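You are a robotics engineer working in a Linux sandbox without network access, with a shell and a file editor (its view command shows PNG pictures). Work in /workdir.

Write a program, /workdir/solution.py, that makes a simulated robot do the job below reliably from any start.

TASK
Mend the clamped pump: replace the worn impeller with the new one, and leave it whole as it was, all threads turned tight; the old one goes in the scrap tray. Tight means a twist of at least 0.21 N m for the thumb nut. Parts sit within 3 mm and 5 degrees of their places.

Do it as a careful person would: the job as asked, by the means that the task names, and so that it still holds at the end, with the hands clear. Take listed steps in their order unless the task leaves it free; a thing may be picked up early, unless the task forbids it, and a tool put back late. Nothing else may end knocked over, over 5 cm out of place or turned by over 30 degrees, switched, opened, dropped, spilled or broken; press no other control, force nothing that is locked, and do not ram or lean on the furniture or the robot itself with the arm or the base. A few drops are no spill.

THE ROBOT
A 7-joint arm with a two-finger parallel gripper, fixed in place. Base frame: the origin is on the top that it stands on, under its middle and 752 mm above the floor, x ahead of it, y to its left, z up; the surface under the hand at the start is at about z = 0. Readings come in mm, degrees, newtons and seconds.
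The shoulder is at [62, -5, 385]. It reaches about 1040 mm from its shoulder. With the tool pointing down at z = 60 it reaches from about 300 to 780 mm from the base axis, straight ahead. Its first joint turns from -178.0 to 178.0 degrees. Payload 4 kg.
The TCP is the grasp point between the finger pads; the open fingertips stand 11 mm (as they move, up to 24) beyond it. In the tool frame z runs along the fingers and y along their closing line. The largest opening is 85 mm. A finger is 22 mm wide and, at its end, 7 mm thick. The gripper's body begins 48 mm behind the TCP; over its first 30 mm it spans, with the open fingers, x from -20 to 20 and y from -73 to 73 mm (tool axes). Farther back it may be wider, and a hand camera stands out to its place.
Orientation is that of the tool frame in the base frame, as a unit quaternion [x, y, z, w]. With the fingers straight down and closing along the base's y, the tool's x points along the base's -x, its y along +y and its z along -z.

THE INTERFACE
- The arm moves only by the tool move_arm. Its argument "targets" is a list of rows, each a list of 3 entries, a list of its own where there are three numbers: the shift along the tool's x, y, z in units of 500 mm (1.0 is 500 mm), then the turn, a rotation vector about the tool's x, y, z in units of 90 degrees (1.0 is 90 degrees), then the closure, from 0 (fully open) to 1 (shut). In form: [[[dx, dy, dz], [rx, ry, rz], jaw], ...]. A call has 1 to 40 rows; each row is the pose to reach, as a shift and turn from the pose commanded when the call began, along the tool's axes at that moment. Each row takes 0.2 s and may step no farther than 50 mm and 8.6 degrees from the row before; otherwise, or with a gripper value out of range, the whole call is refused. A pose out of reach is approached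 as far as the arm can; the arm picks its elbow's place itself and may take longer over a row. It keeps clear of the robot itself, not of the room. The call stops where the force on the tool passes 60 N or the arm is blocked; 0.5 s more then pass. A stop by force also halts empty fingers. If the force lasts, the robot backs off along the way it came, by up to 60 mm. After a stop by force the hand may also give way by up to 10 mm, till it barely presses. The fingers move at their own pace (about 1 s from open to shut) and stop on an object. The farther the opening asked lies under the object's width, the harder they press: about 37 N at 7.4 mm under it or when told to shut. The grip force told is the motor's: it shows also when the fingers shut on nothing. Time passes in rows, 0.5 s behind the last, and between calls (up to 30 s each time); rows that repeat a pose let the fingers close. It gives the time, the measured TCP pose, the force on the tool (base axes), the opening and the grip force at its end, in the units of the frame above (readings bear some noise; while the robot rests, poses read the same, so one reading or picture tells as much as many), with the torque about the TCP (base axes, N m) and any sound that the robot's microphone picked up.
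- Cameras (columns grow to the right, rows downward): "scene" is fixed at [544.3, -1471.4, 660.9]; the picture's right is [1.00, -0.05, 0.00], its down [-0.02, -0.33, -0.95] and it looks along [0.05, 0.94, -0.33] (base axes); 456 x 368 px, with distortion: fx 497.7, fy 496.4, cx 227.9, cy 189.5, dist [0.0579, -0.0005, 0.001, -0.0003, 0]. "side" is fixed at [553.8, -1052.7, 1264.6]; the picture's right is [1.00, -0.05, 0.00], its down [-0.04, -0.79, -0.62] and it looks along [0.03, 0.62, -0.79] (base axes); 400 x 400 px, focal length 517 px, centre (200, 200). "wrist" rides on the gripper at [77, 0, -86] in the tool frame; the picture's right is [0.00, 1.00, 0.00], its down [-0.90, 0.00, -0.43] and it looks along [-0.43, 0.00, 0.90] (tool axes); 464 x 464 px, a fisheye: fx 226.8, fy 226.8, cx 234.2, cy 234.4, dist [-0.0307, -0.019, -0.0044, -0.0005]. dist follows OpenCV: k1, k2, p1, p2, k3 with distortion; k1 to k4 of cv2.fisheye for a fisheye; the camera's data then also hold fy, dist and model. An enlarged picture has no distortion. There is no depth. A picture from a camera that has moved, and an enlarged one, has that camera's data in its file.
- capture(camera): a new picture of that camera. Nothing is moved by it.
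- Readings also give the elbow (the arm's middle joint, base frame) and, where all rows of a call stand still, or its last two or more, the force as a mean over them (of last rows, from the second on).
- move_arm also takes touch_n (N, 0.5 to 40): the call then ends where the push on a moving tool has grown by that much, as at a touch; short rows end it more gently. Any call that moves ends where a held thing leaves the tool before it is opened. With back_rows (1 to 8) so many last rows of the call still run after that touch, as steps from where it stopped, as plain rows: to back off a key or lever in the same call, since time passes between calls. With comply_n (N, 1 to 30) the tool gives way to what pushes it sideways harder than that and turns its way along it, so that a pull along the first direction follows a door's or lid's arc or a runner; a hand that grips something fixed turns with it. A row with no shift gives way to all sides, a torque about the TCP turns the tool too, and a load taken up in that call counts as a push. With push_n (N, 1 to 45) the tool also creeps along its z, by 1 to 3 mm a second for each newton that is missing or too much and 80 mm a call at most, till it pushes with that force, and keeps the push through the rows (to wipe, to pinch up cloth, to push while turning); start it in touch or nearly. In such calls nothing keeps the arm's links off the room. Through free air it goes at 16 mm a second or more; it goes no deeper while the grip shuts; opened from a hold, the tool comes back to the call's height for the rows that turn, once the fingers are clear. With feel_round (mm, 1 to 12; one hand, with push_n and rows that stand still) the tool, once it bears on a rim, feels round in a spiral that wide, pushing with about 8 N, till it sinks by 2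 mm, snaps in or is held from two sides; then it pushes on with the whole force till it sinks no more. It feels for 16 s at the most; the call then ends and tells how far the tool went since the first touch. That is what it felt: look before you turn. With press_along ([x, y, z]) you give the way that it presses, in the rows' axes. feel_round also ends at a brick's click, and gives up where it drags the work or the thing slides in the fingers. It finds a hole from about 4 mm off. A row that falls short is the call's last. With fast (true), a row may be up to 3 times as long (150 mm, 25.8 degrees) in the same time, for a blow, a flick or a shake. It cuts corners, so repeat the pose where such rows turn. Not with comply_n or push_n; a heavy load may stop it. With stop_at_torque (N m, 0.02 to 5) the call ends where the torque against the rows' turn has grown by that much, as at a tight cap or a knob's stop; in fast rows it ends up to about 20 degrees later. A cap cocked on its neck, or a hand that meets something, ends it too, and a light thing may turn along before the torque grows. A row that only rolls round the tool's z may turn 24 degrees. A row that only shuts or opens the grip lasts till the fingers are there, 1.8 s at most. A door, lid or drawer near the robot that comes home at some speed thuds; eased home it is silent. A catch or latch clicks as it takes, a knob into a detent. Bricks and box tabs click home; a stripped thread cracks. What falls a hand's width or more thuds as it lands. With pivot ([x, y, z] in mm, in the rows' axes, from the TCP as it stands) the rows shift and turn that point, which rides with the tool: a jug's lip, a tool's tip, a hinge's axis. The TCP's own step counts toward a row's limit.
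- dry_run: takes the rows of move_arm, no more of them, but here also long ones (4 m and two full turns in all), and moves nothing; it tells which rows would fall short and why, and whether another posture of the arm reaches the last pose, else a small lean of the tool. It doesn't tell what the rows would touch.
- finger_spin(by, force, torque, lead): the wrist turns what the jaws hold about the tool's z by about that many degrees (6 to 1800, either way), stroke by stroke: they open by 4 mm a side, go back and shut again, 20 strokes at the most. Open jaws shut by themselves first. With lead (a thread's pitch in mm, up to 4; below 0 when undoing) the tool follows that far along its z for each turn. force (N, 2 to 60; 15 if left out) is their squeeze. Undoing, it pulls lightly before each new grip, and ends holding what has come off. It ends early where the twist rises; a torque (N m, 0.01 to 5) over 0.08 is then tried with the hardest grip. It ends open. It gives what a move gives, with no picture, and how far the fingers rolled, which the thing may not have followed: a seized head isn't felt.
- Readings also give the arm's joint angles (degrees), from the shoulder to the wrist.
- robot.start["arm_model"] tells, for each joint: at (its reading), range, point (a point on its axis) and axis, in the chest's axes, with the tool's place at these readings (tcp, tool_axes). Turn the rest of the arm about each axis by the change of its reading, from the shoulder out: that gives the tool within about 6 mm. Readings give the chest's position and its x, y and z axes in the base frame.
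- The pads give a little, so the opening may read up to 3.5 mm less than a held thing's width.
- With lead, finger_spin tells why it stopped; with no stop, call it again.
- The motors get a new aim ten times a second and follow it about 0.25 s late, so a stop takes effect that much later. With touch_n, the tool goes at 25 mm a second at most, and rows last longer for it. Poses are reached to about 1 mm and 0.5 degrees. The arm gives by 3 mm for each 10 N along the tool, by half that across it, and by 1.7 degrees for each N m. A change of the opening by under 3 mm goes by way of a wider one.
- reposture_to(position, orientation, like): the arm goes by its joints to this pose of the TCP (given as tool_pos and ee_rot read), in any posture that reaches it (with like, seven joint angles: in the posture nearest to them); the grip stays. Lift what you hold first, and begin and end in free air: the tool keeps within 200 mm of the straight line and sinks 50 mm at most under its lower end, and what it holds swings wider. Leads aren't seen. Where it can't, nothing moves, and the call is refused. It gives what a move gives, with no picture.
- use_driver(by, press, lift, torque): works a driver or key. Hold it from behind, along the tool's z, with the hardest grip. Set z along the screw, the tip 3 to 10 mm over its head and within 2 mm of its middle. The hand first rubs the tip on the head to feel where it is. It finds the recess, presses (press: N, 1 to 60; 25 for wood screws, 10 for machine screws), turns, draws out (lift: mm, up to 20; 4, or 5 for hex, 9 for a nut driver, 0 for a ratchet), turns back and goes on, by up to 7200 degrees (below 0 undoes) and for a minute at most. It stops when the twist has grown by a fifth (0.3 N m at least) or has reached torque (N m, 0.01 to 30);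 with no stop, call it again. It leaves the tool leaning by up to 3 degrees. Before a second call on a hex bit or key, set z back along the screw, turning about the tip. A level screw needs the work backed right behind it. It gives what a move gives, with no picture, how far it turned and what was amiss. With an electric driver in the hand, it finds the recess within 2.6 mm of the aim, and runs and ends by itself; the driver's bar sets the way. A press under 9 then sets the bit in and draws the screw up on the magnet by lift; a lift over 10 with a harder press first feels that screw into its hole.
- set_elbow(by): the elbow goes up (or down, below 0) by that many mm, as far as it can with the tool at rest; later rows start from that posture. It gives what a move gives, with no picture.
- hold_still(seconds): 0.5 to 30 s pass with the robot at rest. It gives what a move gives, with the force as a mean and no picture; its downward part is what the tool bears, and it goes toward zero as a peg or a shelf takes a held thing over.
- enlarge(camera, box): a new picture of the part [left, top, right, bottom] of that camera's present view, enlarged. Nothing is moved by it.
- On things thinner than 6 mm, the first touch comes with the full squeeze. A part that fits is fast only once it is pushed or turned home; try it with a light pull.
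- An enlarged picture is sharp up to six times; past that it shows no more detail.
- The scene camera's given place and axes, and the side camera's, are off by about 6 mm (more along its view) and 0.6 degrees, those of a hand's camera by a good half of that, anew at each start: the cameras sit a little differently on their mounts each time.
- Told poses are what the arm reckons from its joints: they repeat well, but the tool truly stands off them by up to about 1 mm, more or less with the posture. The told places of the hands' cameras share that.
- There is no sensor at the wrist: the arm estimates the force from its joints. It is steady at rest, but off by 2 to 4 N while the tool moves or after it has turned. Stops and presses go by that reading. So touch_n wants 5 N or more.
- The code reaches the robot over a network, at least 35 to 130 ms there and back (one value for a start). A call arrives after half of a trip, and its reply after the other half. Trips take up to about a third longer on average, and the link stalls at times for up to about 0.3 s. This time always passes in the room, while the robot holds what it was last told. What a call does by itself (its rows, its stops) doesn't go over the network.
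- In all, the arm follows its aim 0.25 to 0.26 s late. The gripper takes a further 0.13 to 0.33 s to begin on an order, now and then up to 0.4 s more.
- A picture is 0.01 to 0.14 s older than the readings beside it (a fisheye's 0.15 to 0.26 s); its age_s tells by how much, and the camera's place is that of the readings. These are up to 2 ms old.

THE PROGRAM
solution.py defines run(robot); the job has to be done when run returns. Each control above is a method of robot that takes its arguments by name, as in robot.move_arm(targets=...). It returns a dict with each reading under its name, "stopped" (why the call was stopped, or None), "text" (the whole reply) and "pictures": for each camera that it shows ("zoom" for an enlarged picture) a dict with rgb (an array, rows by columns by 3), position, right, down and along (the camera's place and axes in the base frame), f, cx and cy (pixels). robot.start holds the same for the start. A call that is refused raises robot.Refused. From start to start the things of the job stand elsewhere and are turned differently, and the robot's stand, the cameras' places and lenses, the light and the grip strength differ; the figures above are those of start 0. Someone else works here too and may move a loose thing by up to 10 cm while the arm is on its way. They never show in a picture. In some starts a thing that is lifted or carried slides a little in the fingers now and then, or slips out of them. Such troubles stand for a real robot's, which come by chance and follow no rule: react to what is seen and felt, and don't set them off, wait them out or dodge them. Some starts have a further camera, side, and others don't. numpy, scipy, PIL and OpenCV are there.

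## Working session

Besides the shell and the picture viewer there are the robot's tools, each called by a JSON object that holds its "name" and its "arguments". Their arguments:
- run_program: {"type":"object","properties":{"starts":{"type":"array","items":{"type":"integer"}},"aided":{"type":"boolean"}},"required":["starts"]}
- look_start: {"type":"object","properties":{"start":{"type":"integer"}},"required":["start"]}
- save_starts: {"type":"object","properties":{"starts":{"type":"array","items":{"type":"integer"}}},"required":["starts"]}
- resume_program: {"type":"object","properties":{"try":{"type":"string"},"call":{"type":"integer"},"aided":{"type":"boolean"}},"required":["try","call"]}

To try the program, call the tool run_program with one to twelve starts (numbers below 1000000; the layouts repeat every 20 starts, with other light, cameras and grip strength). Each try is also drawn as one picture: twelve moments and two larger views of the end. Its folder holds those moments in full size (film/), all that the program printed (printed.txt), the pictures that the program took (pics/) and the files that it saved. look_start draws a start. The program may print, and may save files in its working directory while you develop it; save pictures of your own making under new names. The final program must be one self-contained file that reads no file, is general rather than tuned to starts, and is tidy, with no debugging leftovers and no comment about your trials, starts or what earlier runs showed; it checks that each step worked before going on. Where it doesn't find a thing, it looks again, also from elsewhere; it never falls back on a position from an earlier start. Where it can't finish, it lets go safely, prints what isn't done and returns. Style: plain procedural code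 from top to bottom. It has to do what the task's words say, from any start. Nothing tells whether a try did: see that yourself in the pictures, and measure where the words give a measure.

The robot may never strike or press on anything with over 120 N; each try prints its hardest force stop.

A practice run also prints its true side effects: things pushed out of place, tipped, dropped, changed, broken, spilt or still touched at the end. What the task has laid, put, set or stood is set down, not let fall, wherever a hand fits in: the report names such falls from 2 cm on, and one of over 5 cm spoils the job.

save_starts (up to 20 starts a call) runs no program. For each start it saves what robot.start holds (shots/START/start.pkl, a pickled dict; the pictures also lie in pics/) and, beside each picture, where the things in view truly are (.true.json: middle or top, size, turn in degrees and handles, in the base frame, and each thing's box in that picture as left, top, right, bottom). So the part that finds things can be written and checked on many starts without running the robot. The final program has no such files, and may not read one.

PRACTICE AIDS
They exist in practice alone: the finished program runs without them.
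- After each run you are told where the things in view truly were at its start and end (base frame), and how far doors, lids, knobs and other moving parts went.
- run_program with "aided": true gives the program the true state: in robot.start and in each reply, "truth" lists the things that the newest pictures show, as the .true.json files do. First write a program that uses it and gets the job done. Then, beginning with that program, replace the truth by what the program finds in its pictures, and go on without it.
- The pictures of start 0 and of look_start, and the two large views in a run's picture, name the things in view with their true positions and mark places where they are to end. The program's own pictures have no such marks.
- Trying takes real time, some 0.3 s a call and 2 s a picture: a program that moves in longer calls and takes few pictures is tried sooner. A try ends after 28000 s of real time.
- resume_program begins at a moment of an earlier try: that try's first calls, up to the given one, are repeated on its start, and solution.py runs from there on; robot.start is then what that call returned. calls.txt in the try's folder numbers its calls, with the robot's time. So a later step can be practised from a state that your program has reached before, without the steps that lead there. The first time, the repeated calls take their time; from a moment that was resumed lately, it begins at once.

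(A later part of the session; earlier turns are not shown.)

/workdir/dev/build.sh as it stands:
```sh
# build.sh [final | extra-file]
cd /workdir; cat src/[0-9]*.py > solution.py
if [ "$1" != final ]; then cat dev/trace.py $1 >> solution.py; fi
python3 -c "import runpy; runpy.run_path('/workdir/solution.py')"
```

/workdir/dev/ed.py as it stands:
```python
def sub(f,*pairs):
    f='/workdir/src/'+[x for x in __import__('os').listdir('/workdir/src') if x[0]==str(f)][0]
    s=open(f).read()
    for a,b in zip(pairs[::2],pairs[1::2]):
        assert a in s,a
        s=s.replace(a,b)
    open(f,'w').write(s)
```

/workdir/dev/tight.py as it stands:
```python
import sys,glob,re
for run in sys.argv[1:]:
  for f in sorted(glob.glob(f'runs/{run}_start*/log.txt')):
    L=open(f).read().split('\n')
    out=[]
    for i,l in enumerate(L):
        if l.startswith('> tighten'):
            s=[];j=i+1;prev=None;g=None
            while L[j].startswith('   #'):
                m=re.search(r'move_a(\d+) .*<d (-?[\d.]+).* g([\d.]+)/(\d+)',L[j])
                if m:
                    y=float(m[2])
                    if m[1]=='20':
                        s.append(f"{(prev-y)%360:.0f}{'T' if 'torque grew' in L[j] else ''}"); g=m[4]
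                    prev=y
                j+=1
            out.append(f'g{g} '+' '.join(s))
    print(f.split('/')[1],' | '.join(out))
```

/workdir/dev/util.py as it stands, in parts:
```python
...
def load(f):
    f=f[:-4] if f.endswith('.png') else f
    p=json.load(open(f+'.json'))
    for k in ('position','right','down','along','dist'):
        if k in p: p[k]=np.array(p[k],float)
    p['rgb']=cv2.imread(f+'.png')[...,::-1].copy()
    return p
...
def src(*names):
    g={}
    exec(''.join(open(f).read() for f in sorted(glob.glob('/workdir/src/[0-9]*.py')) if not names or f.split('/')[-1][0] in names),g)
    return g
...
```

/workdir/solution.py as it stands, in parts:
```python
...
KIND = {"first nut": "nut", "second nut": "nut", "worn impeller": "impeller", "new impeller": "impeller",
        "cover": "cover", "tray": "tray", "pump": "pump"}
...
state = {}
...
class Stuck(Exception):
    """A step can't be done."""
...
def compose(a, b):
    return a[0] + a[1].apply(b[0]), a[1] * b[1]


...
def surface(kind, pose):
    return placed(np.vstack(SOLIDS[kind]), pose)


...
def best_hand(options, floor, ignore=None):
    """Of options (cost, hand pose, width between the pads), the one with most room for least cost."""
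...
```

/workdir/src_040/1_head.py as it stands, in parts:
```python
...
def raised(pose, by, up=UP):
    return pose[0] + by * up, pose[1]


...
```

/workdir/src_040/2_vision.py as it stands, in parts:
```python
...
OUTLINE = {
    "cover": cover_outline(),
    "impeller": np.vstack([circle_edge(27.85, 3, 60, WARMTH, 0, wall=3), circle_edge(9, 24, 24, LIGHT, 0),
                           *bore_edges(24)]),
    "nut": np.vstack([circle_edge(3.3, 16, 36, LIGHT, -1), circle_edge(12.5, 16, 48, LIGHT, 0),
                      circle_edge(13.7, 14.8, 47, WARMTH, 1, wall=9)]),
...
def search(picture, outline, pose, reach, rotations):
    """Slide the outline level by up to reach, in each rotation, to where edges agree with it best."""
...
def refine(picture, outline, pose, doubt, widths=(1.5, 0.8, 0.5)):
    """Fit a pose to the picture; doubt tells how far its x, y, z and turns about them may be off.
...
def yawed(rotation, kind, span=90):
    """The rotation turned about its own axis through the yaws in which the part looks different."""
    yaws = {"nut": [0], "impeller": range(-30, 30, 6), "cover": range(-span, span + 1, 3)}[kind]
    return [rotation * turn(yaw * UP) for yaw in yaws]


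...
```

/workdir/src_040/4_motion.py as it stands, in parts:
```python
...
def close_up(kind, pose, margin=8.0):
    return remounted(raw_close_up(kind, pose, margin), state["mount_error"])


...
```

View /tmp/f.png

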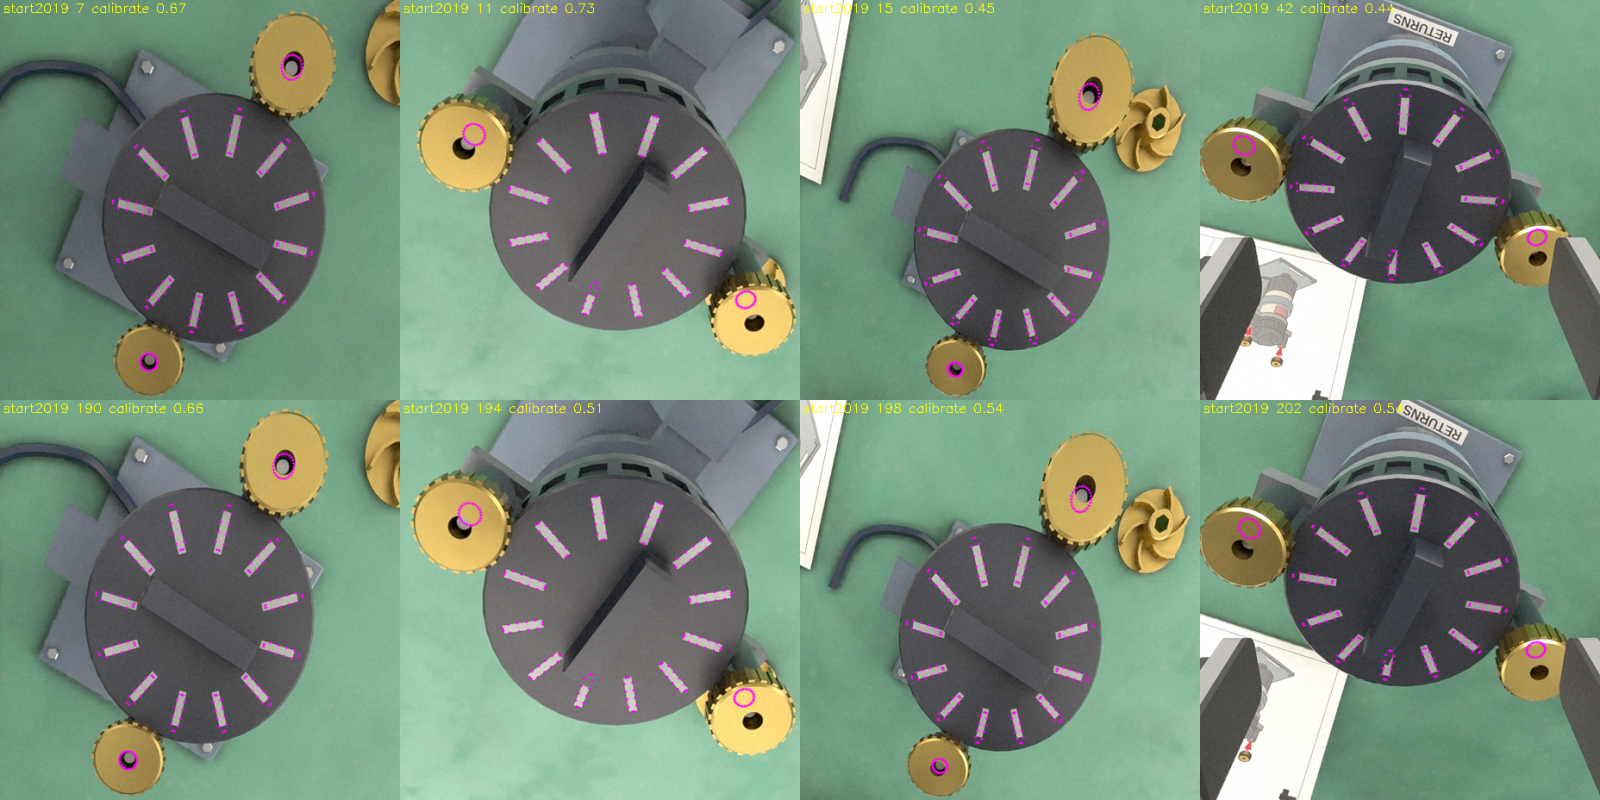

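```bash
cd /workdir/dev; cat > /tmp/e.py <<'EOF'
from ed import sub
sub(4, '''def calibrate(pictures, pose):''', '''def fit_dial(picture, guess):
    """The seated cover's pose and the quality of the fit, for a camera that may be far off along its view."""
    fits = []
    for farther in (0, 5, -5, 10, -10, 15, -15):
        pose = raised(guess, farther, picture["along"])
        pose = search(picture, OUTLINE["cover"], pose, 20, yawed(guess[1], "cover", 12))
        fits.append(refine(picture, OUTLINE["cover"], pose, np.array([4, 4, 4, 0.5, 0.5, 3])))
    return max(fits, key=second)


def calibrate(pictures, pose):''',
'''        seen = search(picture, OUTLINE["cover"], pose, 20, yawed(pose[1], "cover", 6))
        seen, quality = refine(picture, OUTLINE["cover"], seen, np.array([4, 4, 4, 1, 1, 3]))
''', '''        seen, quality = fit_dial(picture, pose)
''')
sub(5, '''        picture = close_up("cover", guess, 20)
        pose = search(picture, OUTLINE["cover"], guess, 15, yawed(guess[1], "cover", 12))
        pose, quality = refine(picture, OUTLINE["cover"], pose, np.array([4, 4, 2, 0.3, 0.3, 3]))
''', '''        pose, quality = fit_dial(close_up("cover", guess, 20), guess)
''')
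sub(1, '''def wrap(angle''', '''def second(entry):
    return entry[1]


def wrap(angle''')
sub(2, "key=lambda fit: fit[1])", "key=second)")
EOF
PYTHONPATH=. python3 /tmp/e.py; nproc
cat > cal4.py <<'EOF'
import os
os.environ['OMP_NUM_THREADS']='1'; os.environ['OPENBLAS_NUM_THREADS']='1'
from util import *
import time, re
from multiprocessing import Pool
cv2.setNumThreads(1)
g=src()
def one(d):
    fs=[]
    for f in sorted(glob.glob(d+'/fit_*.pkl'))[:45]:
        e=pickle.load(open(f,'rb'))
        if e[4]=='calibrate': fs.append(e)
    if len(fs)<4: return None
    fs=fs[-4:]
    log=open(d+'/log.txt').read()
    m=re.findall(r'sight_pump \(\) -> \(\[(.*?)\] <u (\S+)',log)[-1]
    pose=np.array([float(x) for x in m[0].split()]),g['turn'](float(m[1])*g['UP'])
    old=np.array([float(x) for x in re.findall(r'= mount \[(.*?)\]',log)[-1].split()])
    oldp=np.array([float(x) for x in re.findall(r'= calibrate .* -> \(\[(.*?)\]',log)[-1].split()])
    qs=[]; fd=g['fit_dial']
    def w(*a):
        r=fd(*a); qs.append(r[1]); return r
    g['fit_dial']=w
    t=time.time(); r=g['calibrate']([e[0] for e in fs],pose); g['fit_dial']=fd
    tr=[x for x in fs[0][5] or [] if 'cover' in x['name']]
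    return d.split('/')[-1],np.array(qs),g['state'].get('mount_error'),old,None if r is None else r[0][:2]-oldp[:2], None if r is None or not tr else r[0][:2]-tr[0]['centre'][:2],round(time.time()-t,1)
ds=sorted(glob.glob('../runs/03[1-7]_*')+glob.glob('../runs/040_*'))
with Pool(4) as p:
    for r in p.imap(one,ds):
        if r: print(r[0],r[1],r[2],'d',r[2]-r[3],r[4],r[5],r[6],flush=True)
EOF
timeout 570 python3 cal4.py
```

```text
2
031_start11 [0.75 0.73 0.74 0.74] [ 1.77  2.85  4.62 -0.16 -0.27  0.15] d [-0.03  0.02  0.    0.    0.01  0.  ] [-0.02  0.  ] [-0.92 -0.7 ] 5.4
031_start21 [0.76 0.73 0.77 0.77] [ 0.56  3.94 -3.45  0.16 -0.11 -0.19] d [ 0.05  0.02  0.02  0.01 -0.01 -0.  ] [-0.03 -0.04] [-0.03 -0.04] 5.3
031_start22 [0.75 0.74 0.73 0.79] [ 3.87  3.07  3.68  0.06  0.11 -0.26] d [ 0.02  0.02  0.01  0.01 -0.01  0.  ] [0.04 0.03] [ 0.04 -0.77] 5.4
031_start23 [0.77 0.73 0.75 0.77] [-0.53 -0.46  2.98 -0.    0.18 -0.02] d [-0.02 -0.03  0.02 -0.01  0.01  0.01] [0.02 0.01] [0.42 0.11] 5.5
031_start26 [0.77 0.73 0.75 0.73] [-1.77  1.75 -5.51 -0.41 -0.09  0.19] d [ 0.05  0.04  0.02  0.02 -0.01 -0.01] [ 0.01 -0.03] [ 0.21 -0.33] 5.5
031_start27 [0.77 0.73 0.75 0.73] [-1.08  2.68 -1.42  0.2   0.59 -0.12] d [-0.04 -0.03  0.01 -0.01  0.01  0.  ] [0.05 0.01] [ 0.05 -0.79] 5.6
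031_start28 [0.75 0.73 0.75 0.75] [-1.97 -1.01 -0.45 -0.04 -0.16 -0.07] d [ 0.01  0.02  0.    0.   -0.01  0.  ] [0.   0.04] [0.2  0.14] 5.3
031_start29 [0.76 0.73 0.75 0.73] [-0.12 -1.82 -5.25 -0.17  0.05  0.07] d [ 0.03  0.06 -0.01  0.01 -0.01  0.  ] [-0.04  0.05] [-0.54 -0.25] 5.5
031_start30 [0.76 0.76 0.76 0.75] [-0.16  2.95  2.99 -0.06 -0.02  0.32] d [ 0.01  0.    0.01 -0.   -0.   -0.  ] [0.03 0.01] [ 0.43 -0.69] 5.8
031_start32 [0.77 0.74 0.78 0.77] [-1.75  1.47 -7.55  0.08 -0.3  -0.2 ] d [-0.06  0.    0.02  0.01  0.02 -0.  ] [ 0.03 -0.04] [-0.87 -0.54] 5.7
031_start35 [0.77 0.73 0.76 0.76] [-0.57  3.93  1.69 -0.17  0.13 -0.07] d [ 0.04 -0.02  0.   -0.01 -0.01  0.  ] [-0.04  0.04] [0.06 1.04] 5.6
031_start5 [0.76 0.74 0.75 0.77] [-0.43  2.48  4.59 -0.01 -0.28 -0.14] d [ 0.01 -0.03 -0.01 -0.01  0.   -0.  ] [-0.02 -0.03] [-0.12 -0.53] 5.8
032_start40 [0.76 0.73 0.75 0.75] [-2.83  1.36 -2.17 -0.03 -0.12  0.03] d [-0.   -0.02 -0.01 -0.    0.    0.  ] [0.   0.01] [1.7  0.81] 5.3
032_start41 [0.75 0.73 0.76 0.74] [ 2.86 -1.4   1.67 -0.43  0.17  0.02] d [ 0.03  0.    0.01  0.01 -0.01 -0.01] [0.04 0.02] [ 0.94 -0.68] 5.4
032_start42 [0.76 0.77 0.75 0.74] [-1.   -1.74  9.01  0.03  0.11  0.05] d [-0.    0.09  0.11  0.03 -0.01  0.05] [-0.01 -0.08] [ 1.19 -1.08] 5.8
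032_start43 [0.76 0.74 0.75 0.79] [ 1.23  1.96 -0.82 -0.12  0.23 -0.05] d [-0.05  0.01 -0.    0.    0.01 -0.  ] [-0.01  0.01] [-0.51  0.61] 5.8
032_start44 [0.76 0.74 0.77 0.78] [-1.46  2.99  0.21  0.16 -0.07 -0.05] d [ 0.02 -0.05 -0.01 -0.01 -0.01  0.01] [-0.04  0.  ] [-0.44  0.6 ] 5.6
032_start45 [0.76 0.73 0.75 0.72] [ 0.47 -0.19 -6.46  0.29  0.26  0.37] d [-0.03 -0.01 -0.01  0.    0.    0.  ] [ 0.02 -0.02] [ 0.32 -0.82] 5.4
032_start46 [0.77 0.75 0.79 0.8 ] [-0.22  1.08 -6.    0.25 -0.12 -0.29] d [ 0.01  0.01 -0.01  0.01 -0.01 -0.  ] [-0.01 -0.02] [0.19 0.08] 5.9
032_start47 [0.77 0.74 0.76 0.72] [ 0.12  1.59 -1.74  0.31 -0.3  -0.24] d [ 0.03 -0.01 -0.01 -0.   -0.    0.  ] [0.01 0.02] [-0.09  0.32] 5.8
032_start48 [0.76 0.73 0.74 0.72] [ 0.92  0.06 -7.66 -0.05 -0.26  0.4 ] d [ 0.01 -0.01 -0.   -0.   -0.    0.  ] [-0.02 -0.01] [ 0.08 -0.31] 5.5
032_start49 [0.76 0.73 0.75 0.73] [ 2.73  0.93  0.45  0.16  0.06 -0.14] d [ 0.02 -0.03 -0.01 -0.01 -0.    0.  ] [-0.05  0.01] [-1.55  0.01] 5.1
032_start50 [0.75 0.74 0.76 0.73] [ 0.12 -3.63 -2.62 -0.16  0.04  0.05] d [-0.05  0.02  0.    0.01  0.01  0.01] [-0.01 -0.03] [1.09 0.07] 5.7
032_start51 [0.75 0.76 0.74 0.75] [ 2.99  0.5   4.57 -0.23  0.39 -0.14] d [-0.03  0.02 -0.01  0.01  0.01 -0.01] [-0.04 -0.05] [ 0.06 -0.55] 5.7
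033_start52 [0.77 0.73 0.76 0.82] [-0.39  2.65 -0.76  0.01 -0.33  0.14] d [ 0.02  0.03  0.01  0.01 -0.01  0.  ] [-0.01 -0.05] [ 0.89 -0.05] 5.7
033_start53 [0.77 0.74 0.77 0.74] [-0.73  3.51  1.49 -0.1   0.24  0.19] d [-0.01 -0.03  0.01 -0.01 -0.    0.  ] [-0.04 -0.03] [ 0.16 -0.83] 5.7
033_start54 [0.76 0.74 0.74 0.8 ] [ 0.59 -3.27 -1.24  0.1   0.39 -0.02] d [-0.03 -0.01  0.01 -0.01  0.01 -0.  ] [-0.05  0.01] [-0.35 -0.09] 5.6
033_start55 [0.76 0.73 0.75 0.76] [ 0.45  2.93  0.8   0.09 -0.02 -0.56] d [ 0.04  0.02 -0.02  0.   -0.01  0.01] [ 0.02 -0.02] [ 1.42 -0.32] 5.9
033_start56 [0.76 0.73 0.74 0.72] [-2.27  3.15 -1.6  -0.28 -0.06  0.14] d [-0.02 -0.02 -0.02 -0.01  0.   -0.  ] [-0.04  0.03] [0.96 0.03] 5.7
033_start57 [0.76 0.74 0.75 0.72] [ 1.83 -0.33 -2.66  0.02  0.06  0.11] d [ 0.   -0.04 -0.01 -0.01 -0.    0.01] [-0.    0.01] [-0.9   0.91] 4.9
033_start58 [0.75 0.73 0.77 0.72] [ 4.09 -0.86  1.25  0.2  -0.2  -0.22] d [-0.02  0.01 -0.    0.    0.    0.  ] [0.04 0.04] [-0.56  0.24] 5.4
033_start59 [0.75 0.73 0.74 0.76] [ 1.83 -0.28  1.61  0.05  0.43 -0.21] d [ 0.   -0.01  0.01 -0.01 -0.01 -0.01] [-0.   -0.02] [-0.5  -0.12] 5.7
033_start60 [0.76 0.73 0.75 0.79] [1.55 0.19 1.46 0.21 0.04 0.3 ] d [ 0.05  0.   -0.    0.   -0.02  0.  ] [ 0.01 -0.04] [0.11 0.96] 5.7
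033_start61 [0.77 0.73 0.75 0.78] [ 0.17 -2.11  0.1  -0.11  0.2   0.12] d [ 0.01  0.03  0.    0.01 -0.   -0.  ] [0.   0.05] [ 1.1  -1.05] 5.5
033_start62 [0.75 0.74 0.74 0.73] [-0.81 -0.57  6.86 -0.11 -0.2  -0.19] d [ 0.06 -0.26  0.16 -0.06 -0.02  0.02] [-0.06 -0.03] [ 0.34 -0.93] 5.4
033_start63 [0.76 0.73 0.76 0.83] [ 0.43  4.73  3.36 -0.05  0.2   0.01] d [ 0.02 -0.03 -0.   -0.01 -0.01 -0.  ] [ 0.01 -0.02] [ 0.21 -0.02] 5.5
036_start1004 [0.76 0.73 0.75 0.78] [-2.66 -0.38  0.98 -0.07 -0.03  0.23] d [-0.06  0.05 -0.01  0.01  0.02 -0.  ] [0.06 0.05] [0.86 0.05] 5.4
036_start1005 [0.76 0.74 0.74 0.75] [ 1.18  0.96 -1.16 -0.25  0.1   0.36] d [ 0.03 -0.03 -0.01 -0.01 -0.01  0.01] [0.02 0.02] [ 0.62 -0.08] 5.5
036_start1006 [0.75 0.74 0.74 0.73] [-1.74  2.7   2.37  0.1  -0.19  0.25] d [-0.    0.02  0.    0.01 -0.   -0.  ] [-0.03  0.04] [ 0.37 -1.06] 5.8
036_start1007 [0.76 0.73 0.76 0.73] [-0.73  1.31  4.57  0.14  0.07  0.23] d [ 0.   -0.01 -0.01  0.    0.   -0.  ] [0.03 0.02] [0.93 0.02] 5.9
036_start1008 [0.76 0.73 0.74 0.72] [-0.94  3.33  6.52 -0.16  0.09 -0.2 ] d [-0.02  0.01 -0.    0.    0.    0.  ] [0.01 0.01] [ 1.11 -0.69] 5.2
036_start1009 [0.76 0.73 0.74 0.74] [-3.07  4.27 -3.69 -0.    0.07 -0.13] d [-0.04 -0.04 -0.01 -0.01  0.01 -0.  ] [-0.    0.01] [ 0.2  -0.69] 5.4
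036_start1010 [0.76 0.73 0.75 0.72] [-2.21 -0.25 -8.4  -0.03 -0.29  0.04] d [ 0.03  0.01 -0.02  0.   -0.01 -0.  ] [ 0.02 -0.02] [-0.38  0.38] 5.2
036_start1011 [0.76 0.76 0.76 0.74] [ 0.03  1.13 -1.82 -0.01  0.   -0.  ] d [ 0.   -0.01  0.   -0.01  0.   -0.  ] [-0.02 -0.04] [ 0.08 -0.84] 5.5
036_start1012 [0.76 0.73 0.76 0.77] [-3.53  2.66 -3.97 -0.25 -0.07  0.08] d [-0.06 -0.02 -0.01 -0.    0.01  0.  ] [0.01 0.03] [ 0.61 -0.27] 5.7
036_start1013 [0.77 0.74 0.76 0.77] [ 0.75 -3.4  -1.1   0.18  0.42 -0.02] d [ 0.01  0.04 -0.01  0.01 -0.    0.  ] [-0.02  0.01] [-0.32 -1.09] 5.7
036_start1014 [0.76 0.73 0.76 0.8 ] [-0.15 -1.46  3.22 -0.03  0.21 -0.19] d [-0.02 -0.    0.01  0.    0.    0.  ] [-0.03  0.01] [-0.23 -1.09] 5.6
036_start1015 [0.76 0.73 0.75 0.81] [-0.38 -1.79  1.81  0.44 -0.41 -0.53] d [-0.06 -0.01  0.02 -0.    0.02 -0.  ] [ 0.   -0.01] [-0.2   0.29] 5.4
037_start1016 [0.77 0.73 0.75 0.72] [ 1.11  0.32  0.57 -0.09 -0.15 -0.1 ] d [-0.04 -0.01 -0.02 -0.    0.01  0.01] [ 0.05 -0.04] [ 0.55 -1.14] 5.5
037_start1017 [0.76 0.73 0.75 0.73] [0.82 2.52 0.99 0.11 0.15 0.02] d [-0.01  0.04  0.02  0.01  0.   -0.01] [0.02 0.02] [ 0.52 -1.08] 5.6
037_start1018 [0.8  0.73 0.76 0.73] [ 1.54 -3.28 -9.04 -0.09  0.09 -0.11] d [-0.1   0.14 -0.03  0.04  0.03 -0.01] [0.02 0.  ] [ 0.12 -1.1 ] 5.7
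037_start1019 [0.76 0.73 0.74 0.76] [-0.32 -3.73 -0.55 -0.25 -0.05  0.21] d [-0.02  0.02  0.02  0.01  0.   -0.01] [-0.04  0.01] [ 0.56 -1.19] 5.4
037_start1020 [0.77 0.73 0.74 0.77] [ 0.22 -1.44 -8.99  0.2  -0.16 -0.04] d [-0.01 -0.24  0.13 -0.05  0.    0.01] [ 0.03 -0.01] [-0.47  0.49] 5.9
037_start1021 [0.76 0.73 0.75 0.77] [-1.33 -2.27 -0.49  0.19 -0.28  0.2 ] d [-0.08  0.   -0.02  0.    0.02  0.  ] [0.06 0.03] [-0.04  0.33] 5.8
037_start1022 [0.76 0.76 0.76 0.73] [ 0.46 -1.52 -3.35 -0.18 -0.21  0.11] d [-0.11  0.02 -0.    0.01  0.04  0.  ] [-0.02  0.04] [0.98 0.54] 5.8
037_start1023 [0.76 0.74 0.76 0.77] [ 2.28 -0.33 -0.38 -0.45 -0.01  0.1 ] d [ 0.01  0.05  0.03  0.02 -0.   -0.  ] [ 0.05 -0.01] [-0.05 -0.81] 5.7
037_start1025 [0.76 0.73 0.75 0.75] [ 2.97  0.78  4.45 -0.01 -0.13 -0.21] d [-0.01 -0.02  0.   -0.01 -0.   -0.  ] [0.01 0.05] [0.61 1.65] 5.6
037_start1030 [0.77 0.76 0.76 0.79] [-0.92 -2.75  9.02  0.35 -0.06  0.06] d [ 0.08  0.05  0.48  0.03 -0.02  0.14] [ 0.14 -0.19] [ 0.34 -0.89] 5.6
037_start1031 [0.77 0.76 0.75 0.73] [-0.24 -0.42 -0.79 -0.2  -0.19  0.08] d [-0.    0.02  0.01  0.01  0.01 -0.  ] [ 0.06 -0.01] [-0.24 -0.81] 5.5
037_start1035 [0.77 0.73 0.74 0.73] [ 2.42  1.36 -4.49  0.26  0.01  0.  ] d [ 0.02  0.04  0.    0.02 -0.01  0.  ] [-0.    0.04] [ 0.9  -0.06] 5.6
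040_start2000 [0.75 0.73 0.75 0.77] [-2.07 -0.16 -2.48  0.08  0.1   0.06] d [ 0.01 -0.02  0.03 -0.   -0.    0.  ] [-0.03 -0.03] [0.27 0.77] 5.5
040_start2001 [0.75 0.73 0.75 0.77] [-2.06 -0.05 -4.85  0.03 -0.05 -0.14] d [ 0.02 -0.01 -0.   -0.01 -0.01  0.01] [-0.04 -0.  ] [ 0.06 -0.7 ] 5.8
040_start2002 [0.79 0.79 0.76 0.76] [-0.67  0.32  1.25  0.36  0.1   0.26] d [-0.01  0.01 -0.01  0.    0.   -0.  ] [-0.05 -0.02] [ 0.45 -0.02] 6.0
040_start2003 [0.76 0.73 0.75 0.78] [-0.67  4.22  1.42  0.01 -0.13  0.17] d [-0.01  0.06  0.    0.01 -0.   -0.01] [ 0.   -0.02] [0.1  0.08] 5.7
040_start2005 [0.77 0.73 0.74 0.74] [ 0.48  3.05  5.65 -0.34 -0.33 -0.18] d [-0.04 -0.01  0.02 -0.    0.01 -0.  ] [ 0.02 -0.04] [ 0.72 -0.74] 5.7
040_start2006 [0.77 0.73 0.75 0.76] [ 0.13  0.49 -2.18  0.19  0.24  0.18] d [ 0.01 -0.05 -0.02 -0.01 -0.    0.02] [0.03 0.02] [-0.47 -0.08] 5.6
040_start2009 [0.76 0.73 0.75 0.74] [-2.44  5.95 -5.42  0.18 -0.16 -0.06] d [-0.02 -0.03 -0.02 -0.01  0.    0.  ] [ 0.02 -0.06] [ 0.22 -0.46] 5.7
040_start2010 [0.78 0.76 0.75 0.77] [ 1.74  1.65  6.07 -0.26  0.02 -0.17] d [-0.02  0.02  0.01  0.    0.01  0.01] [0.02 0.04] [-0.68  0.04] 5.8
040_start2011 [0.75 0.74 0.74 0.76] [-0.85  6.94  2.1  -0.29 -0.37  0.15] d [-0.04  0.05  0.01  0.02  0.01 -0.  ] [ 0.05 -0.05] [-0.25 -1.25] 5.5
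040_start2014 [0.76 0.72 0.75 0.83] [-2.29 -0.13  6.2   0.18 -0.2  -0.43] d [-0.02 -0.04  0.01 -0.01  0.01 -0.  ] [ 0.01 -0.05] [ 0.81 -1.25] 5.4
040_start2015 [0.76 0.73 0.75 0.74] [ 2.79  2.25 -0.08  0.03  0.48 -0.39] d [-0.03 -0.01  0.   -0.    0.    0.  ] [-0.05  0.03] [0.15 1.13] 4.7
040_start2019 [0.77 0.73 0.76 0.73] [ 1.54  4.13 -9.91  0.16  0.05  0.  ] d [-0.15  0.51 -0.54  0.11  0.05 -0.13] [0.11 0.2 ] [-0.89 -0.2 ] 4.0
```

```bash
cd /workdir; bash dev/build.sh
```

```text
(no output)
```

{"name": "run_program", "arguments": {"starts": [3000,3001,3002,3004,3007,3008,3012,3013,3016,3017,3018,2019], "aided": true}}

```text
start 3000: the program ran to its end; ended at 727 s after 325 calls; force stops 0; side effects: none; picture: runs/041_start3000/film.png
truly, at the start (base frame, mm): new impeller middle [691.0, -397.0, 12.0], turned 92.0 degrees; strainer cover middle [590.0, -216.0, 196.0], turned -45.0 degrees; thumb nut middle [552.0, -177.0, 212.0], turned -45.0 degrees; thumb nut middle [629.0, -254.0, 212.0], turned -45.0 degrees; scrap tray top [389.0, 35.0, 4.0], turned -45.0 degrees
truly, at the end (base frame, mm): new impeller middle [591.0, -216.0, 184.0], turned 73.0 degrees; strainer cover middle [591.0, -216.0, 196.0], turned -45.0 degrees; thumb nut middle [552.0, -177.0, 212.0], turned -39.0 degrees; thumb nut middle [629.0, -254.0, 212.0], turned -24.0 degrees; worn impeller middle [389.0, 36.0, 16.0], turned -23.0 degrees; scrap tray top [389.0, 35.0, 4.0], turned -45.0 degrees; leaflet middle [973.0, -203.0, 133.0], turned -55.0 degrees
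The pump is whole with its new impeller, and the worn one is in the scrap tray.
real time 913

start 3001: the program ran to its end; ended at 711 s after 325 calls; force stops 0; side effects: none; picture: runs/041_start3001/film.png
truly, at the start (base frame, mm): new impeller middle [676.0, -303.0, 12.0], turned -18.0 degrees; strainer cover middle [484.0, -180.0, 196.0], turned -45.0 degrees; thumb nut middle [446.0, -142.0, 212.0], turned -45.0 degrees; thumb nut middle [523.0, -219.0, 212.0], turned -45.0 degrees; scrap tray top [283.0, 71.0, 4.0], turned -45.0 degrees; submersible pump middle [533.0, 277.0, 140.0], turned -41.0 degrees; submersible pump middle [457.0, 374.0, 140.0], turned -51.0 degrees; scrap tray middle [283.0, 71.0, 18.0], turned -45.0 degrees
truly, at the end (base frame, mm): new impeller middle [485.0, -181.0, 184.0], turned 15.0 degrees; strainer cover middle [485.0, -181.0, 196.0], turned -45.0 degrees; thumb nut middle [446.0, -142.0, 212.0], turned -37.0 degrees; thumb nut middle [523.0, -219.0, 212.0], turned -31.0 degrees; worn impeller middle [306.0, 62.0, 16.0], turned -1.0 degrees; scrap tray top [283.0, 71.0, 4.0], turned -45.0 degrees
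The pump is whole with its new impeller, and the worn one is in the scrap tray.
real time 872

start 3002: the program ran to its end; ended at 695 s after 314 calls; force stops 0; side effects: none; picture: runs/041_start3002/film.png
truly, at the start (base frame, mm): new impeller middle [432.0, -34.0, 12.0], turned -69.0 degrees; strainer cover middle [491.0, 117.0, 196.0], turned -135.0 degrees; thumb nut middle [530.0, 155.0, 212.0], turned -135.0 degrees; thumb nut middle [453.0, 78.0, 212.0], turned -135.0 degrees; scrap tray top [743.0, 318.0, 4.0], turned -135.0 degrees
truly, at the end (base frame, mm): new impeller middle [492.0, 116.0, 184.0], turned 165.0 degrees; strainer cover middle [491.0, 117.0, 196.0], turned -135.0 degrees; thumb nut middle [530.0, 155.0, 212.0], turned -128.0 degrees; thumb nut middle [453.0, 78.0, 212.0], turned -130.0 degrees; worn impeller middle [721.0, 310.0, 16.0], turned -140.0 degrees; scrap tray top [743.0, 318.0, 4.0], turned -135.0 degrees; leaflet middle [512.0, -184.0, 133.0], turned -131.0 degrees
The pump is whole with its new impeller, and the worn one is in the scrap tray.
real time 904

start 3004: the program ran to its end; ended at 730 s after 316 calls; force stops 0; side effects: none; picture: runs/041_start3004/film.png
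truly, at the start (base frame, mm): new impeller middle [697.0, -375.0, 12.0], turned 171.0 degrees; strainer cover middle [590.0, -216.0, 196.0], turned -45.0 degrees; thumb nut middle [552.0, -177.0, 212.0], turned -45.0 degrees; thumb nut middle [629.0, -254.0, 212.0], turned -45.0 degrees; scrap tray top [389.0, 35.0, 4.0], turned -45.0 degrees
truly, at the end (base frame, mm): new impeller middle [591.0, -216.0, 184.0], turned -165.0 degrees; strainer cover middle [591.0, -216.0, 196.0], turned -45.0 degrees; thumb nut middle [552.0, -177.0, 212.0], turned -34.0 degrees; thumb nut middle [629.0, -254.0, 212.0], turned -28.0 degrees; worn impeller middle [391.0, 36.0, 16.0], turned -24.0 degrees; scrap tray top [389.0, 35.0, 4.0], turned -45.0 degrees
The pump is whole with its new impeller, and the worn one is in the scrap tray.
real time 918

start 3007: the program ran to its end; ended at 676 s after 307 calls; force stops 0; side effects: none; picture: runs/041_start3007/film.png
truly, at the start (base frame, mm): new impeller middle [624.0, 282.0, 12.0], turned -107.0 degrees; strainer cover middle [470.0, 265.0, 196.0], turned 0.0 degrees; thumb nut middle [416.0, 265.0, 212.0], turned 0.0 degrees; thumb nut middle [524.0, 265.0, 212.0], turned 0.0 degrees; scrap tray top [150.0, 300.0, 4.0], turned 0.0 degrees
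truly, at the end (base frame, mm): new impeller middle [470.0, 265.0, 184.0], turned -120.0 degrees; strainer cover middle [470.0, 265.0, 196.0], turned 0.0 degrees; thumb nut middle [416.0, 265.0, 212.0], turned 17.0 degrees; thumb nut middle [524.0, 265.0, 212.0], turned 11.0 degrees; worn impeller middle [149.0, 303.0, 16.0], turned 43.0 degrees; scrap tray top [150.0, 300.0, 4.0], turned 0.0 degrees; leaflet middle [767.0, 504.0, 133.0], turned -4.0 degrees
The pump is whole with its new impeller, and the worn one is in the scrap tray.
real time 856

start 3008: the program ran to its end; ended at 750 s after 359 calls; force stops 0; side effects: none; picture: runs/041_start3008/film.png
truly, at the start (base frame, mm): new impeller middle [692.0, 277.0, 12.0], turned 51.0 degrees; strainer cover middle [470.0, 265.0, 196.0], turned 0.0 degrees; thumb nut middle [416.0, 265.0, 212.0], turned 0.0 degrees; thumb nut middle [524.0, 265.0, 212.0], turned 0.0 degrees; scrap tray top [150.0, 300.0, 4.0], turned 0.0 degrees
truly, at the end (base frame, mm): new impeller middle [470.0, 265.0, 184.0], turned 60.0 degrees; strainer cover middle [470.0, 265.0, 196.0], turned 0.0 degrees; thumb nut middle [416.0, 265.0, 212.0], turned 15.0 degrees; thumb nut middle [524.0, 265.0, 212.0], turned 12.0 degrees; worn impeller middle [150.0, 303.0, 16.0], turned 44.0 degrees; scrap tray top [150.0, 300.0, 4.0], turned 0.0 degrees
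! put_on Slipped the new impeller slipped out of the fingers
The pump is whole with its new impeller, and the worn one is in the scrap tray.
real time 907

start 3012: the program ran to its end; ended at 718 s after 317 calls; force stops 0; side effects: none; picture: runs/041_start3012/film.png
truly, at the start (base frame, mm): new impeller middle [662.0, 215.0, 12.0], turned 156.0 degrees; strainer cover middle [520.0, 165.0, 196.0], turned 0.0 degrees; thumb nut middle [466.0, 165.0, 212.0], turned 0.0 degrees; thumb nut middle [574.0, 165.0, 212.0], turned 0.0 degrees; scrap tray top [200.0, 200.0, 4.0], turned 0.0 degrees
truly, at the end (base frame, mm): new impeller middle [520.0, 165.0, 184.0], turned -120.0 degrees; strainer cover middle [521.0, 165.0, 196.0], turned 0.0 degrees; thumb nut middle [466.0, 165.0, 212.0], turned 8.0 degrees; thumb nut middle [574.0, 165.0, 212.0], turned 18.0 degrees; worn impeller middle [220.0, 210.0, 16.0], turned 38.0 degrees; scrap tray top [200.0, 200.0, 4.0], turned 0.0 degrees; leaflet middle [768.0, 393.0, 133.0], turned 3.0 degrees
The pump is whole with its new impeller, and the worn one is in the scrap tray.
real time 901

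start 3013: the program ran to its end; ended at 717 s after 316 calls; force stops 0; side effects: none; picture: runs/041_start3013/film.png
truly, at the start (base frame, mm): new impeller middle [543.0, 130.0, 12.0], turned 137.0 degrees; strainer cover middle [520.0, 265.0, 196.0], turned 0.0 degrees; thumb nut middle [466.0, 265.0, 212.0], turned 0.0 degrees; thumb nut middle [574.0, 265.0, 212.0], turned 0.0 degrees; scrap tray top [200.0, 300.0, 4.0], turned 0.0 degrees; submersible pump middle [231.0, 622.0, 140.0], turned 4.0 degrees; scrap tray middle [200.0, 300.0, 18.0], turned 0.0 degrees
truly, at the end (base frame, mm): new impeller middle [520.0, 265.0, 184.0], turned 120.0 degrees; strainer cover middle [520.0, 266.0, 196.0], turned 0.0 degrees; thumb nut middle [466.0, 265.0, 212.0], turned 8.0 degrees; thumb nut middle [574.0, 265.0, 212.0], turned 8.0 degrees; worn impeller middle [200.0, 302.0, 16.0], turned 35.0 degrees; scrap tray top [200.0, 300.0, 4.0], turned 0.0 degrees; leaflet middle [749.0, 552.0, 133.0], turned 15.0 degrees
The pump is whole with its new impeller, and the worn one is in the scrap tray.
real time 894

start 3016: the program ran to its end; ended at 738 s after 323 calls; force stops 0; side effects: none; picture: runs/041_start3016/film.png
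truly, at the start (base frame, mm): new impeller middle [602.0, 259.0, 12.0], turned -143.0 degrees; strainer cover middle [470.0, 265.0, 196.0], turned 0.0 degrees; thumb nut middle [416.0, 265.0, 212.0], turned 0.0 degrees; thumb nut middle [524.0, 265.0, 212.0], turned 0.0 degrees; scrap tray top [150.0, 300.0, 4.0], turned 0.0 degrees
truly, at the end (base frame, mm): new impeller middle [470.0, 265.0, 184.0], turned -119.0 degrees; strainer cover middle [470.0, 266.0, 196.0], turned 0.0 degrees; thumb nut middle [416.0, 265.0, 212.0], turned 16.0 degrees; thumb nut middle [524.0, 265.0, 212.0], turned 10.0 degrees; worn impeller middle [149.0, 301.0, 16.0], turned 43.0 degrees; scrap tray top [150.0, 300.0, 4.0], turned 0.0 degrees
The pump is whole with its new impeller, and the worn one is in the scrap tray.
real time 946

start 3017: the program ran to its end; ended at 766 s after 348 calls; force stops 0; side effects: none; picture: runs/041_start3017/film.png
truly, at the start (base frame, mm): new impeller middle [675.0, 159.0, 12.0], turned 95.0 degrees; strainer cover middle [570.0, 265.0, 196.0], turned 0.0 degrees; thumb nut middle [516.0, 265.0, 212.0], turned 0.0 degrees; thumb nut middle [624.0, 265.0, 212.0], turned 0.0 degrees; scrap tray top [250.0, 300.0, 4.0], turned 0.0 degrees
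truly, at the end (base frame, mm): new impeller middle [570.0, 265.0, 184.0], turned 120.0 degrees; strainer cover middle [570.0, 264.0, 196.0], turned 0.0 degrees; thumb nut middle [516.0, 265.0, 212.0], turned 14.0 degrees; thumb nut middle [624.0, 265.0, 212.0], turned 4.0 degrees; worn impeller middle [250.0, 301.0, 16.0], turned 58.0 degrees; scrap tray top [250.0, 300.0, 4.0], turned 0.0 degrees; leaflet middle [861.0, 492.0, 133.0], turned 11.0 degrees
! take_off Slipped the second nut slipped out of the fingers
! scrap Slipped the worn impeller slipped out of the fingers
The pump is whole with its new impeller, and the worn one is in the scrap tray.
real time 910

start 3018: the program ran to its end; ended at 714 s after 331 calls; force stops 0; side effects: none; picture: runs/041_start3018/film.png
truly, at the start (base frame, mm): new impeller middle [585.0, 375.0, 12.0], turned 5.0 degrees; strainer cover middle [470.0, 265.0, 196.0], turned 0.0 degrees; thumb nut middle [416.0, 265.0, 212.0], turned 0.0 degrees; thumb nut middle [524.0, 265.0, 212.0], turned 0.0 degrees; scrap tray top [150.0, 300.0, 4.0], turned 0.0 degrees; submersible pump middle [181.0, 622.0, 140.0], turned 4.0 degrees; scrap tray middle [150.0, 300.0, 18.0], turned 0.0 degrees; submersible pump middle [59.0, 638.0, 140.0], turned -6.0 degrees
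truly, at the end (base frame, mm): new impeller middle [470.0, 265.0, 184.0], turned 0.0 degrees; strainer cover middle [471.0, 265.0, 196.0], turned 0.0 degrees; thumb nut middle [416.0, 265.0, 212.0], turned 12.0 degrees; thumb nut middle [524.0, 265.0, 212.0], turned 6.0 degrees; worn impeller middle [151.0, 302.0, 16.0], turned 44.0 degrees; scrap tray top [150.0, 300.0, 4.0], turned 0.0 degrees; leaflet middle [701.0, 558.0, 133.0], turned -9.0 degrees
The pump is whole with its new impeller, and the worn one is in the scrap tray.
real time 901

start 2019: the program ran to its end; ended at 710 s after 321 calls; force stops 0; side effects: none; picture: runs/041_start2019/film.png
truly, at the start (base frame, mm): new impeller middle [580.0, -292.0, 12.0], turned 102.0 degrees; strainer cover middle [520.0, -145.0, 196.0], turned -45.0 degrees; thumb nut middle [482.0, -107.0, 212.0], turned -45.0 degrees; thumb nut middle [558.0, -183.0, 212.0], turned -45.0 degrees; scrap tray top [318.0, 106.0, 4.0], turned -45.0 degrees; submersible pump middle [568.0, 312.0, 140.0], turned -41.0 degrees; submersible pump middle [492.0, 409.0, 140.0], turned -51.0 degrees; submersible pump middle [403.0, 486.0, 140.0], turned -37.0 degrees
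truly, at the end (base frame, mm): new impeller middle [520.0, -145.0, 184.0], turned 135.0 degrees; strainer cover middle [519.0, -145.0, 196.0], turned -45.0 degrees; thumb nut middle [482.0, -107.0, 212.0], turned -40.0 degrees; thumb nut middle [558.0, -183.0, 212.0], turned -40.0 degrees; worn impeller middle [326.0, 113.0, 16.0], turned -7.0 degrees; scrap tray top [318.0, 106.0, 4.0], turned -45.0 degrees; leaflet middle [849.0, -66.0, 133.0], turned -41.0 degrees
The pump is whole with its new impeller, and the worn one is in the scrap tray.
real time 865
```

```bash
cd /workdir; python3 dev/audit.py 041 | cut -c1-200; python3 dev/tight.py 041; cd dev; cat > /tmp/e.py <<'EOF'
from ed import sub
sub(5, '''    return best_hand(options, floor, name)
''', '''    if not options:
        raise Stuck(f"the {name} offers no grip as it lies")
    return best_hand(options, floor, name)
''')
EOF
PYTHONPATH=. python3 /tmp/e.py; cd ..; bash dev/build.sh final; awk 'length>115{print FILENAME":"FNR": "length}' src/*.py
python3 - <<'EOF'
import ast,re
s=open('/workdir/solution.py').read(); t=ast.parse(s)
loads={n.id for n in ast.walk(t) if isinstance(n,ast.Name) and isinstance(n.ctx,ast.Load)}
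for n in t.body:
    names=[n.name] if isinstance(n,(ast.FunctionDef,ast.ClassDef)) else [x.id for x in ast.walk(n) if isinstance(x,ast.Name) and isinstance(x.ctx,ast.Store)] if isinstance(n,ast.Assign) else [(a.asname or a.name) for a in n.names] if isinstance(n,(ast.Import,ast.ImportFrom)) else []
    for x in names:
        if x not in loads: print('unused',x)
for f in ast.walk(t):
    if isinstance(f,ast.FunctionDef):
        l={n.id for n in ast.walk(f) if isinstance(n,ast.Name) and isinstance(n.ctx,ast.Load)}
        st={n.id for n in ast.walk(f) if isinstance(n,ast.Name) and isinstance(n.ctx,ast.Store)}|{a.arg for a in f.args.args}
        if st-l-{'_'}: print(f.name,st-l)
import builtins
alls={n.id for n in ast.walk(t) if isinstance(n,ast.Name) and isinstance(n.ctx,ast.Store)}|{n.name for n in ast.walk(t) if isinstance(n,(ast.FunctionDef,ast.ClassDef,ast.ExceptHandler))}|{a.arg for a in ast.walk(t) if isinstance(a,ast.arg)}|{(a.asname or a.name) for a in ast.walk(t) if isinstance(a,ast.alias)}
print('undefined',loads-alls-set(dir(builtins)))
print([l for l in s.split('\n') if re.search(r'truth|pickle|open\(|print\(|trial|debug|start \d',l)])
EOF
```

```text
041_start2019 Fmax (14.6, '#79', 'take_off (first nut)') {'look_for': 4, 'examine': 0, 'pick_up': 6, 'park': 3, 'slide_on': 4, 'draw_off': 8, 'tq': 4, 'touch': 5}
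041_start3000 Fmax (10.1, '#283', 'screw_on (second nut)') {'look_for': 4, 'examine': 0, 'pick_up': 6, 'park': 3, 'slide_on': 4, 'draw_off': 8, 'tq': 8, 'touch': 5}
041_start3001 Fmax (14.0, '#288', 'screw_on (second nut)') {'look_for': 4, 'examine': 0, 'pick_up': 6, 'park': 3, 'slide_on': 4, 'draw_off': 8, 'tq': 4, 'touch': 5}
041_start3002 Fmax (14.1, '#109', 'take_off (second nut)') {'look_for': 4, 'examine': 0, 'pick_up': 6, 'park': 3, 'slide_on': 4, 'draw_off': 8, 'tq': 4, 'touch': 5}
041_start3004 Fmax (14.4, '#220', 'screw_on (first nut)') {'look_for': 4, 'examine': 0, 'pick_up': 6, 'park': 3, 'slide_on': 4, 'draw_off': 8, 'tq': 6, 'touch': 4}
041_start3007 Fmax (13.3, '#72', 'take_off (first nut)') {'look_for': 4, 'examine': 0, 'pick_up': 6, 'park': 3, 'slide_on': 4, 'draw_off': 8, 'tq': 4, 'touch': 4}
041_start3008 Fmax (15.2, '#73', 'take_off (first nut)') {'look_for': 6, 'examine': 0, 'pick_up': 7, 'park': 3, 'slide_on': 5, 'draw_off': 9, 'tq': 6, 'touch': 4}
      ! put_on Slipped the new impeller slipped out of the fingers
041_start3012 Fmax (12.7, '#279', 'screw_on (second nut)') {'look_for': 4, 'examine': 0, 'pick_up': 6, 'park': 3, 'slide_on': 4, 'draw_off': 8, 'tq': 4, 'touch': 5}
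041_start3013 Fmax (12.8, '#72', 'take_off (first nut)') {'look_for': 4, 'examine': 0, 'pick_up': 6, 'park': 3, 'slide_on': 4, 'draw_off': 8, 'tq': 7, 'touch': 5}
041_start3016 Fmax (13.4, '#67', 'take_off (first nut)') {'look_for': 4, 'examine': 0, 'pick_up': 6, 'park': 3, 'slide_on': 4, 'draw_off': 8, 'tq': 7, 'touch': 6}
041_start3017 Fmax (10.3, '#257', 'screw_on (first nut)') {'look_for': 6, 'examine': 1, 'pick_up': 7, 'park': 4, 'slide_on': 4, 'draw_off': 10, 'tq': 4, 'touch': 4}
      ! take_off Slipped the second nut slipped out of the fingers
      ! scrap Slipped the worn impeller slipped out of the fingers
041_start3018 Fmax (12.9, '#79', 'take_off (first nut)') {'look_for': 4, 'examine': 1, 'pick_up': 6, 'park': 3, 'slide_on': 4, 'draw_off': 8, 'tq': 4, 'touch': 5}
041_start2019 g45 180 1T 1T | g44 180 2T 4T
041_start3000 g39 86T 62T 9T 11T | g39 37T 124T 11T 3T
041_start3001 g43 180 6T 6T | g42 180 4T 5T
041_start3002 g39 180 1T 5T | g39 180 16T 4T
041_start3004 g38 56T 100T 6T 8T | g38 180 18T 6T
041_start3007 g38 180 7T 11T | g38 180 9T 7T
041_start3008 g44 180 16T 12T | g44 129T 28T 8T 8T
041_start3012 g38 180 4T 4T | g37 180 6T 14T
041_start3013 g37 69T 80T 4T 2T | g37 172T 8T 11T
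041_start3016 g43 156T 7T 14T | g43 107T 46T 8T 13T
041_start3017 g35 180 4T 9T | g35 180 11T 11T
041_start3018 g43 180 5T 2T | g42 180 1T 2T
src/3_scene.py:151: 119
unused run
carve {'layer'}
undefined set()
['        trial = middle - rotation.apply(top), rotation', '        rows = visible_edges(picture, outline, trial)', '        pixels, normals = edge_pixels(picture, rows, trial)', '    """The pose and the quality of the fit, if the part near the guess is in truth turned over."""', '        print(f"The hand is not clear: {mishap}.")', '            print(f"Stopped: {trouble}. Not done: {left}.")', '        print("The pump is whole with its new impeller, and the worn one is in the scrap tray.")']
```

```bash
cd /workdir/dev; cat > /tmp/e.py <<'EOF'
from ed import sub
sub(3, '''        balls = np.vstack([balls, np.insert(surface(KIND[state["held"]], compose(pose, state["grip"]))[::3], 3, 0, 1)])
''', '''        load = surface(KIND[state["held"]], compose(pose, state["grip"]))[::3]
        balls = np.vstack([balls, np.insert(load, 3, 0, axis=1)])
''')
sub(2, "        trial = middle", "        candidate = middle", "outline, trial)", "outline, candidate)", "rows, trial)", "rows, candidate)",
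    "if the part near the guess is in truth turned over", "supposing that the part near the guess is turned over")
sub(6, '''            trouble = str(mishap)
''', '''            trouble = str(mishap)
            print(f"Mishap: {trouble}.")
''')
EOF
PYTHONPATH=. python3 /tmp/e.py; cd ..; bash dev/build.sh final; rm -rf src_042; cp -r src src_042; tail -55 solution.py; md5sum solution.py
```

```text
        look_for(name)


def carry_out(step, name):
    """Do a step, beginning it anew after a mishap; None if it is done, else what stands in the way."""
    patience, trouble = 10, None
    while patience > 0:
        try:
            if trouble is not None and step not in (find, measure):
                recover(name)
            step(name)
            return None
        except (Slipped, Stuck, state["robot"].Refused) as mishap:
            trouble = str(mishap)
            print(f"Mishap: {trouble}.")
            patience -= 1 if isinstance(mishap, Slipped) else 3
    return trouble


def empty_hand():
    """Set down what the hand still holds: on a free spot, or else on whatever is below it."""
    try:
        recover(state["held"])
    except Stuck:
        if state["held"]:
            lower(raised(state["aim"], -lowest(KIND[state["held"]], held_pose())), 7)
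            let_go()


def withdraw():
    """Take the hand clear, with nothing left in it."""
    try:
        if state["held"]:
            empty_hand()
        set_jaw(jaw_for(max(40, state["reading"]["finger_gap"])))
        rise(80, 20.0)
    except (Slipped, Stuck, state["robot"].Refused) as mishap:
        print(f"The hand is not clear: {mishap}.")


def run(robot):
    steps = [(find, "pump"), (find, "new impeller"), (find, "tray"),
             (take_off, "first nut"), (take_off, "second nut"), (take_off, "cover"),
             (measure, "worn impeller"), (scrap, "worn impeller"),
             (put_on, "new impeller"), (put_on, "cover"), (screw_on, "first nut"), (screw_on, "second nut")]
    begin(robot)
    for done, (step, name) in enumerate(steps):
        trouble = carry_out(step, name)
        if trouble is not None:
            left = ", ".join(f"{step.__name__.replace('_', ' ')} the {name}" for step, name in steps[done:])
            print(f"Stopped: {trouble}. Not done: {left}.")
            break
    else:
        print("The pump is whole with its new impeller, and the worn one is in the scrap tray.")
    withdraw()
29717dab9efbff83efe49395ed8d6d4e  solution.py
```

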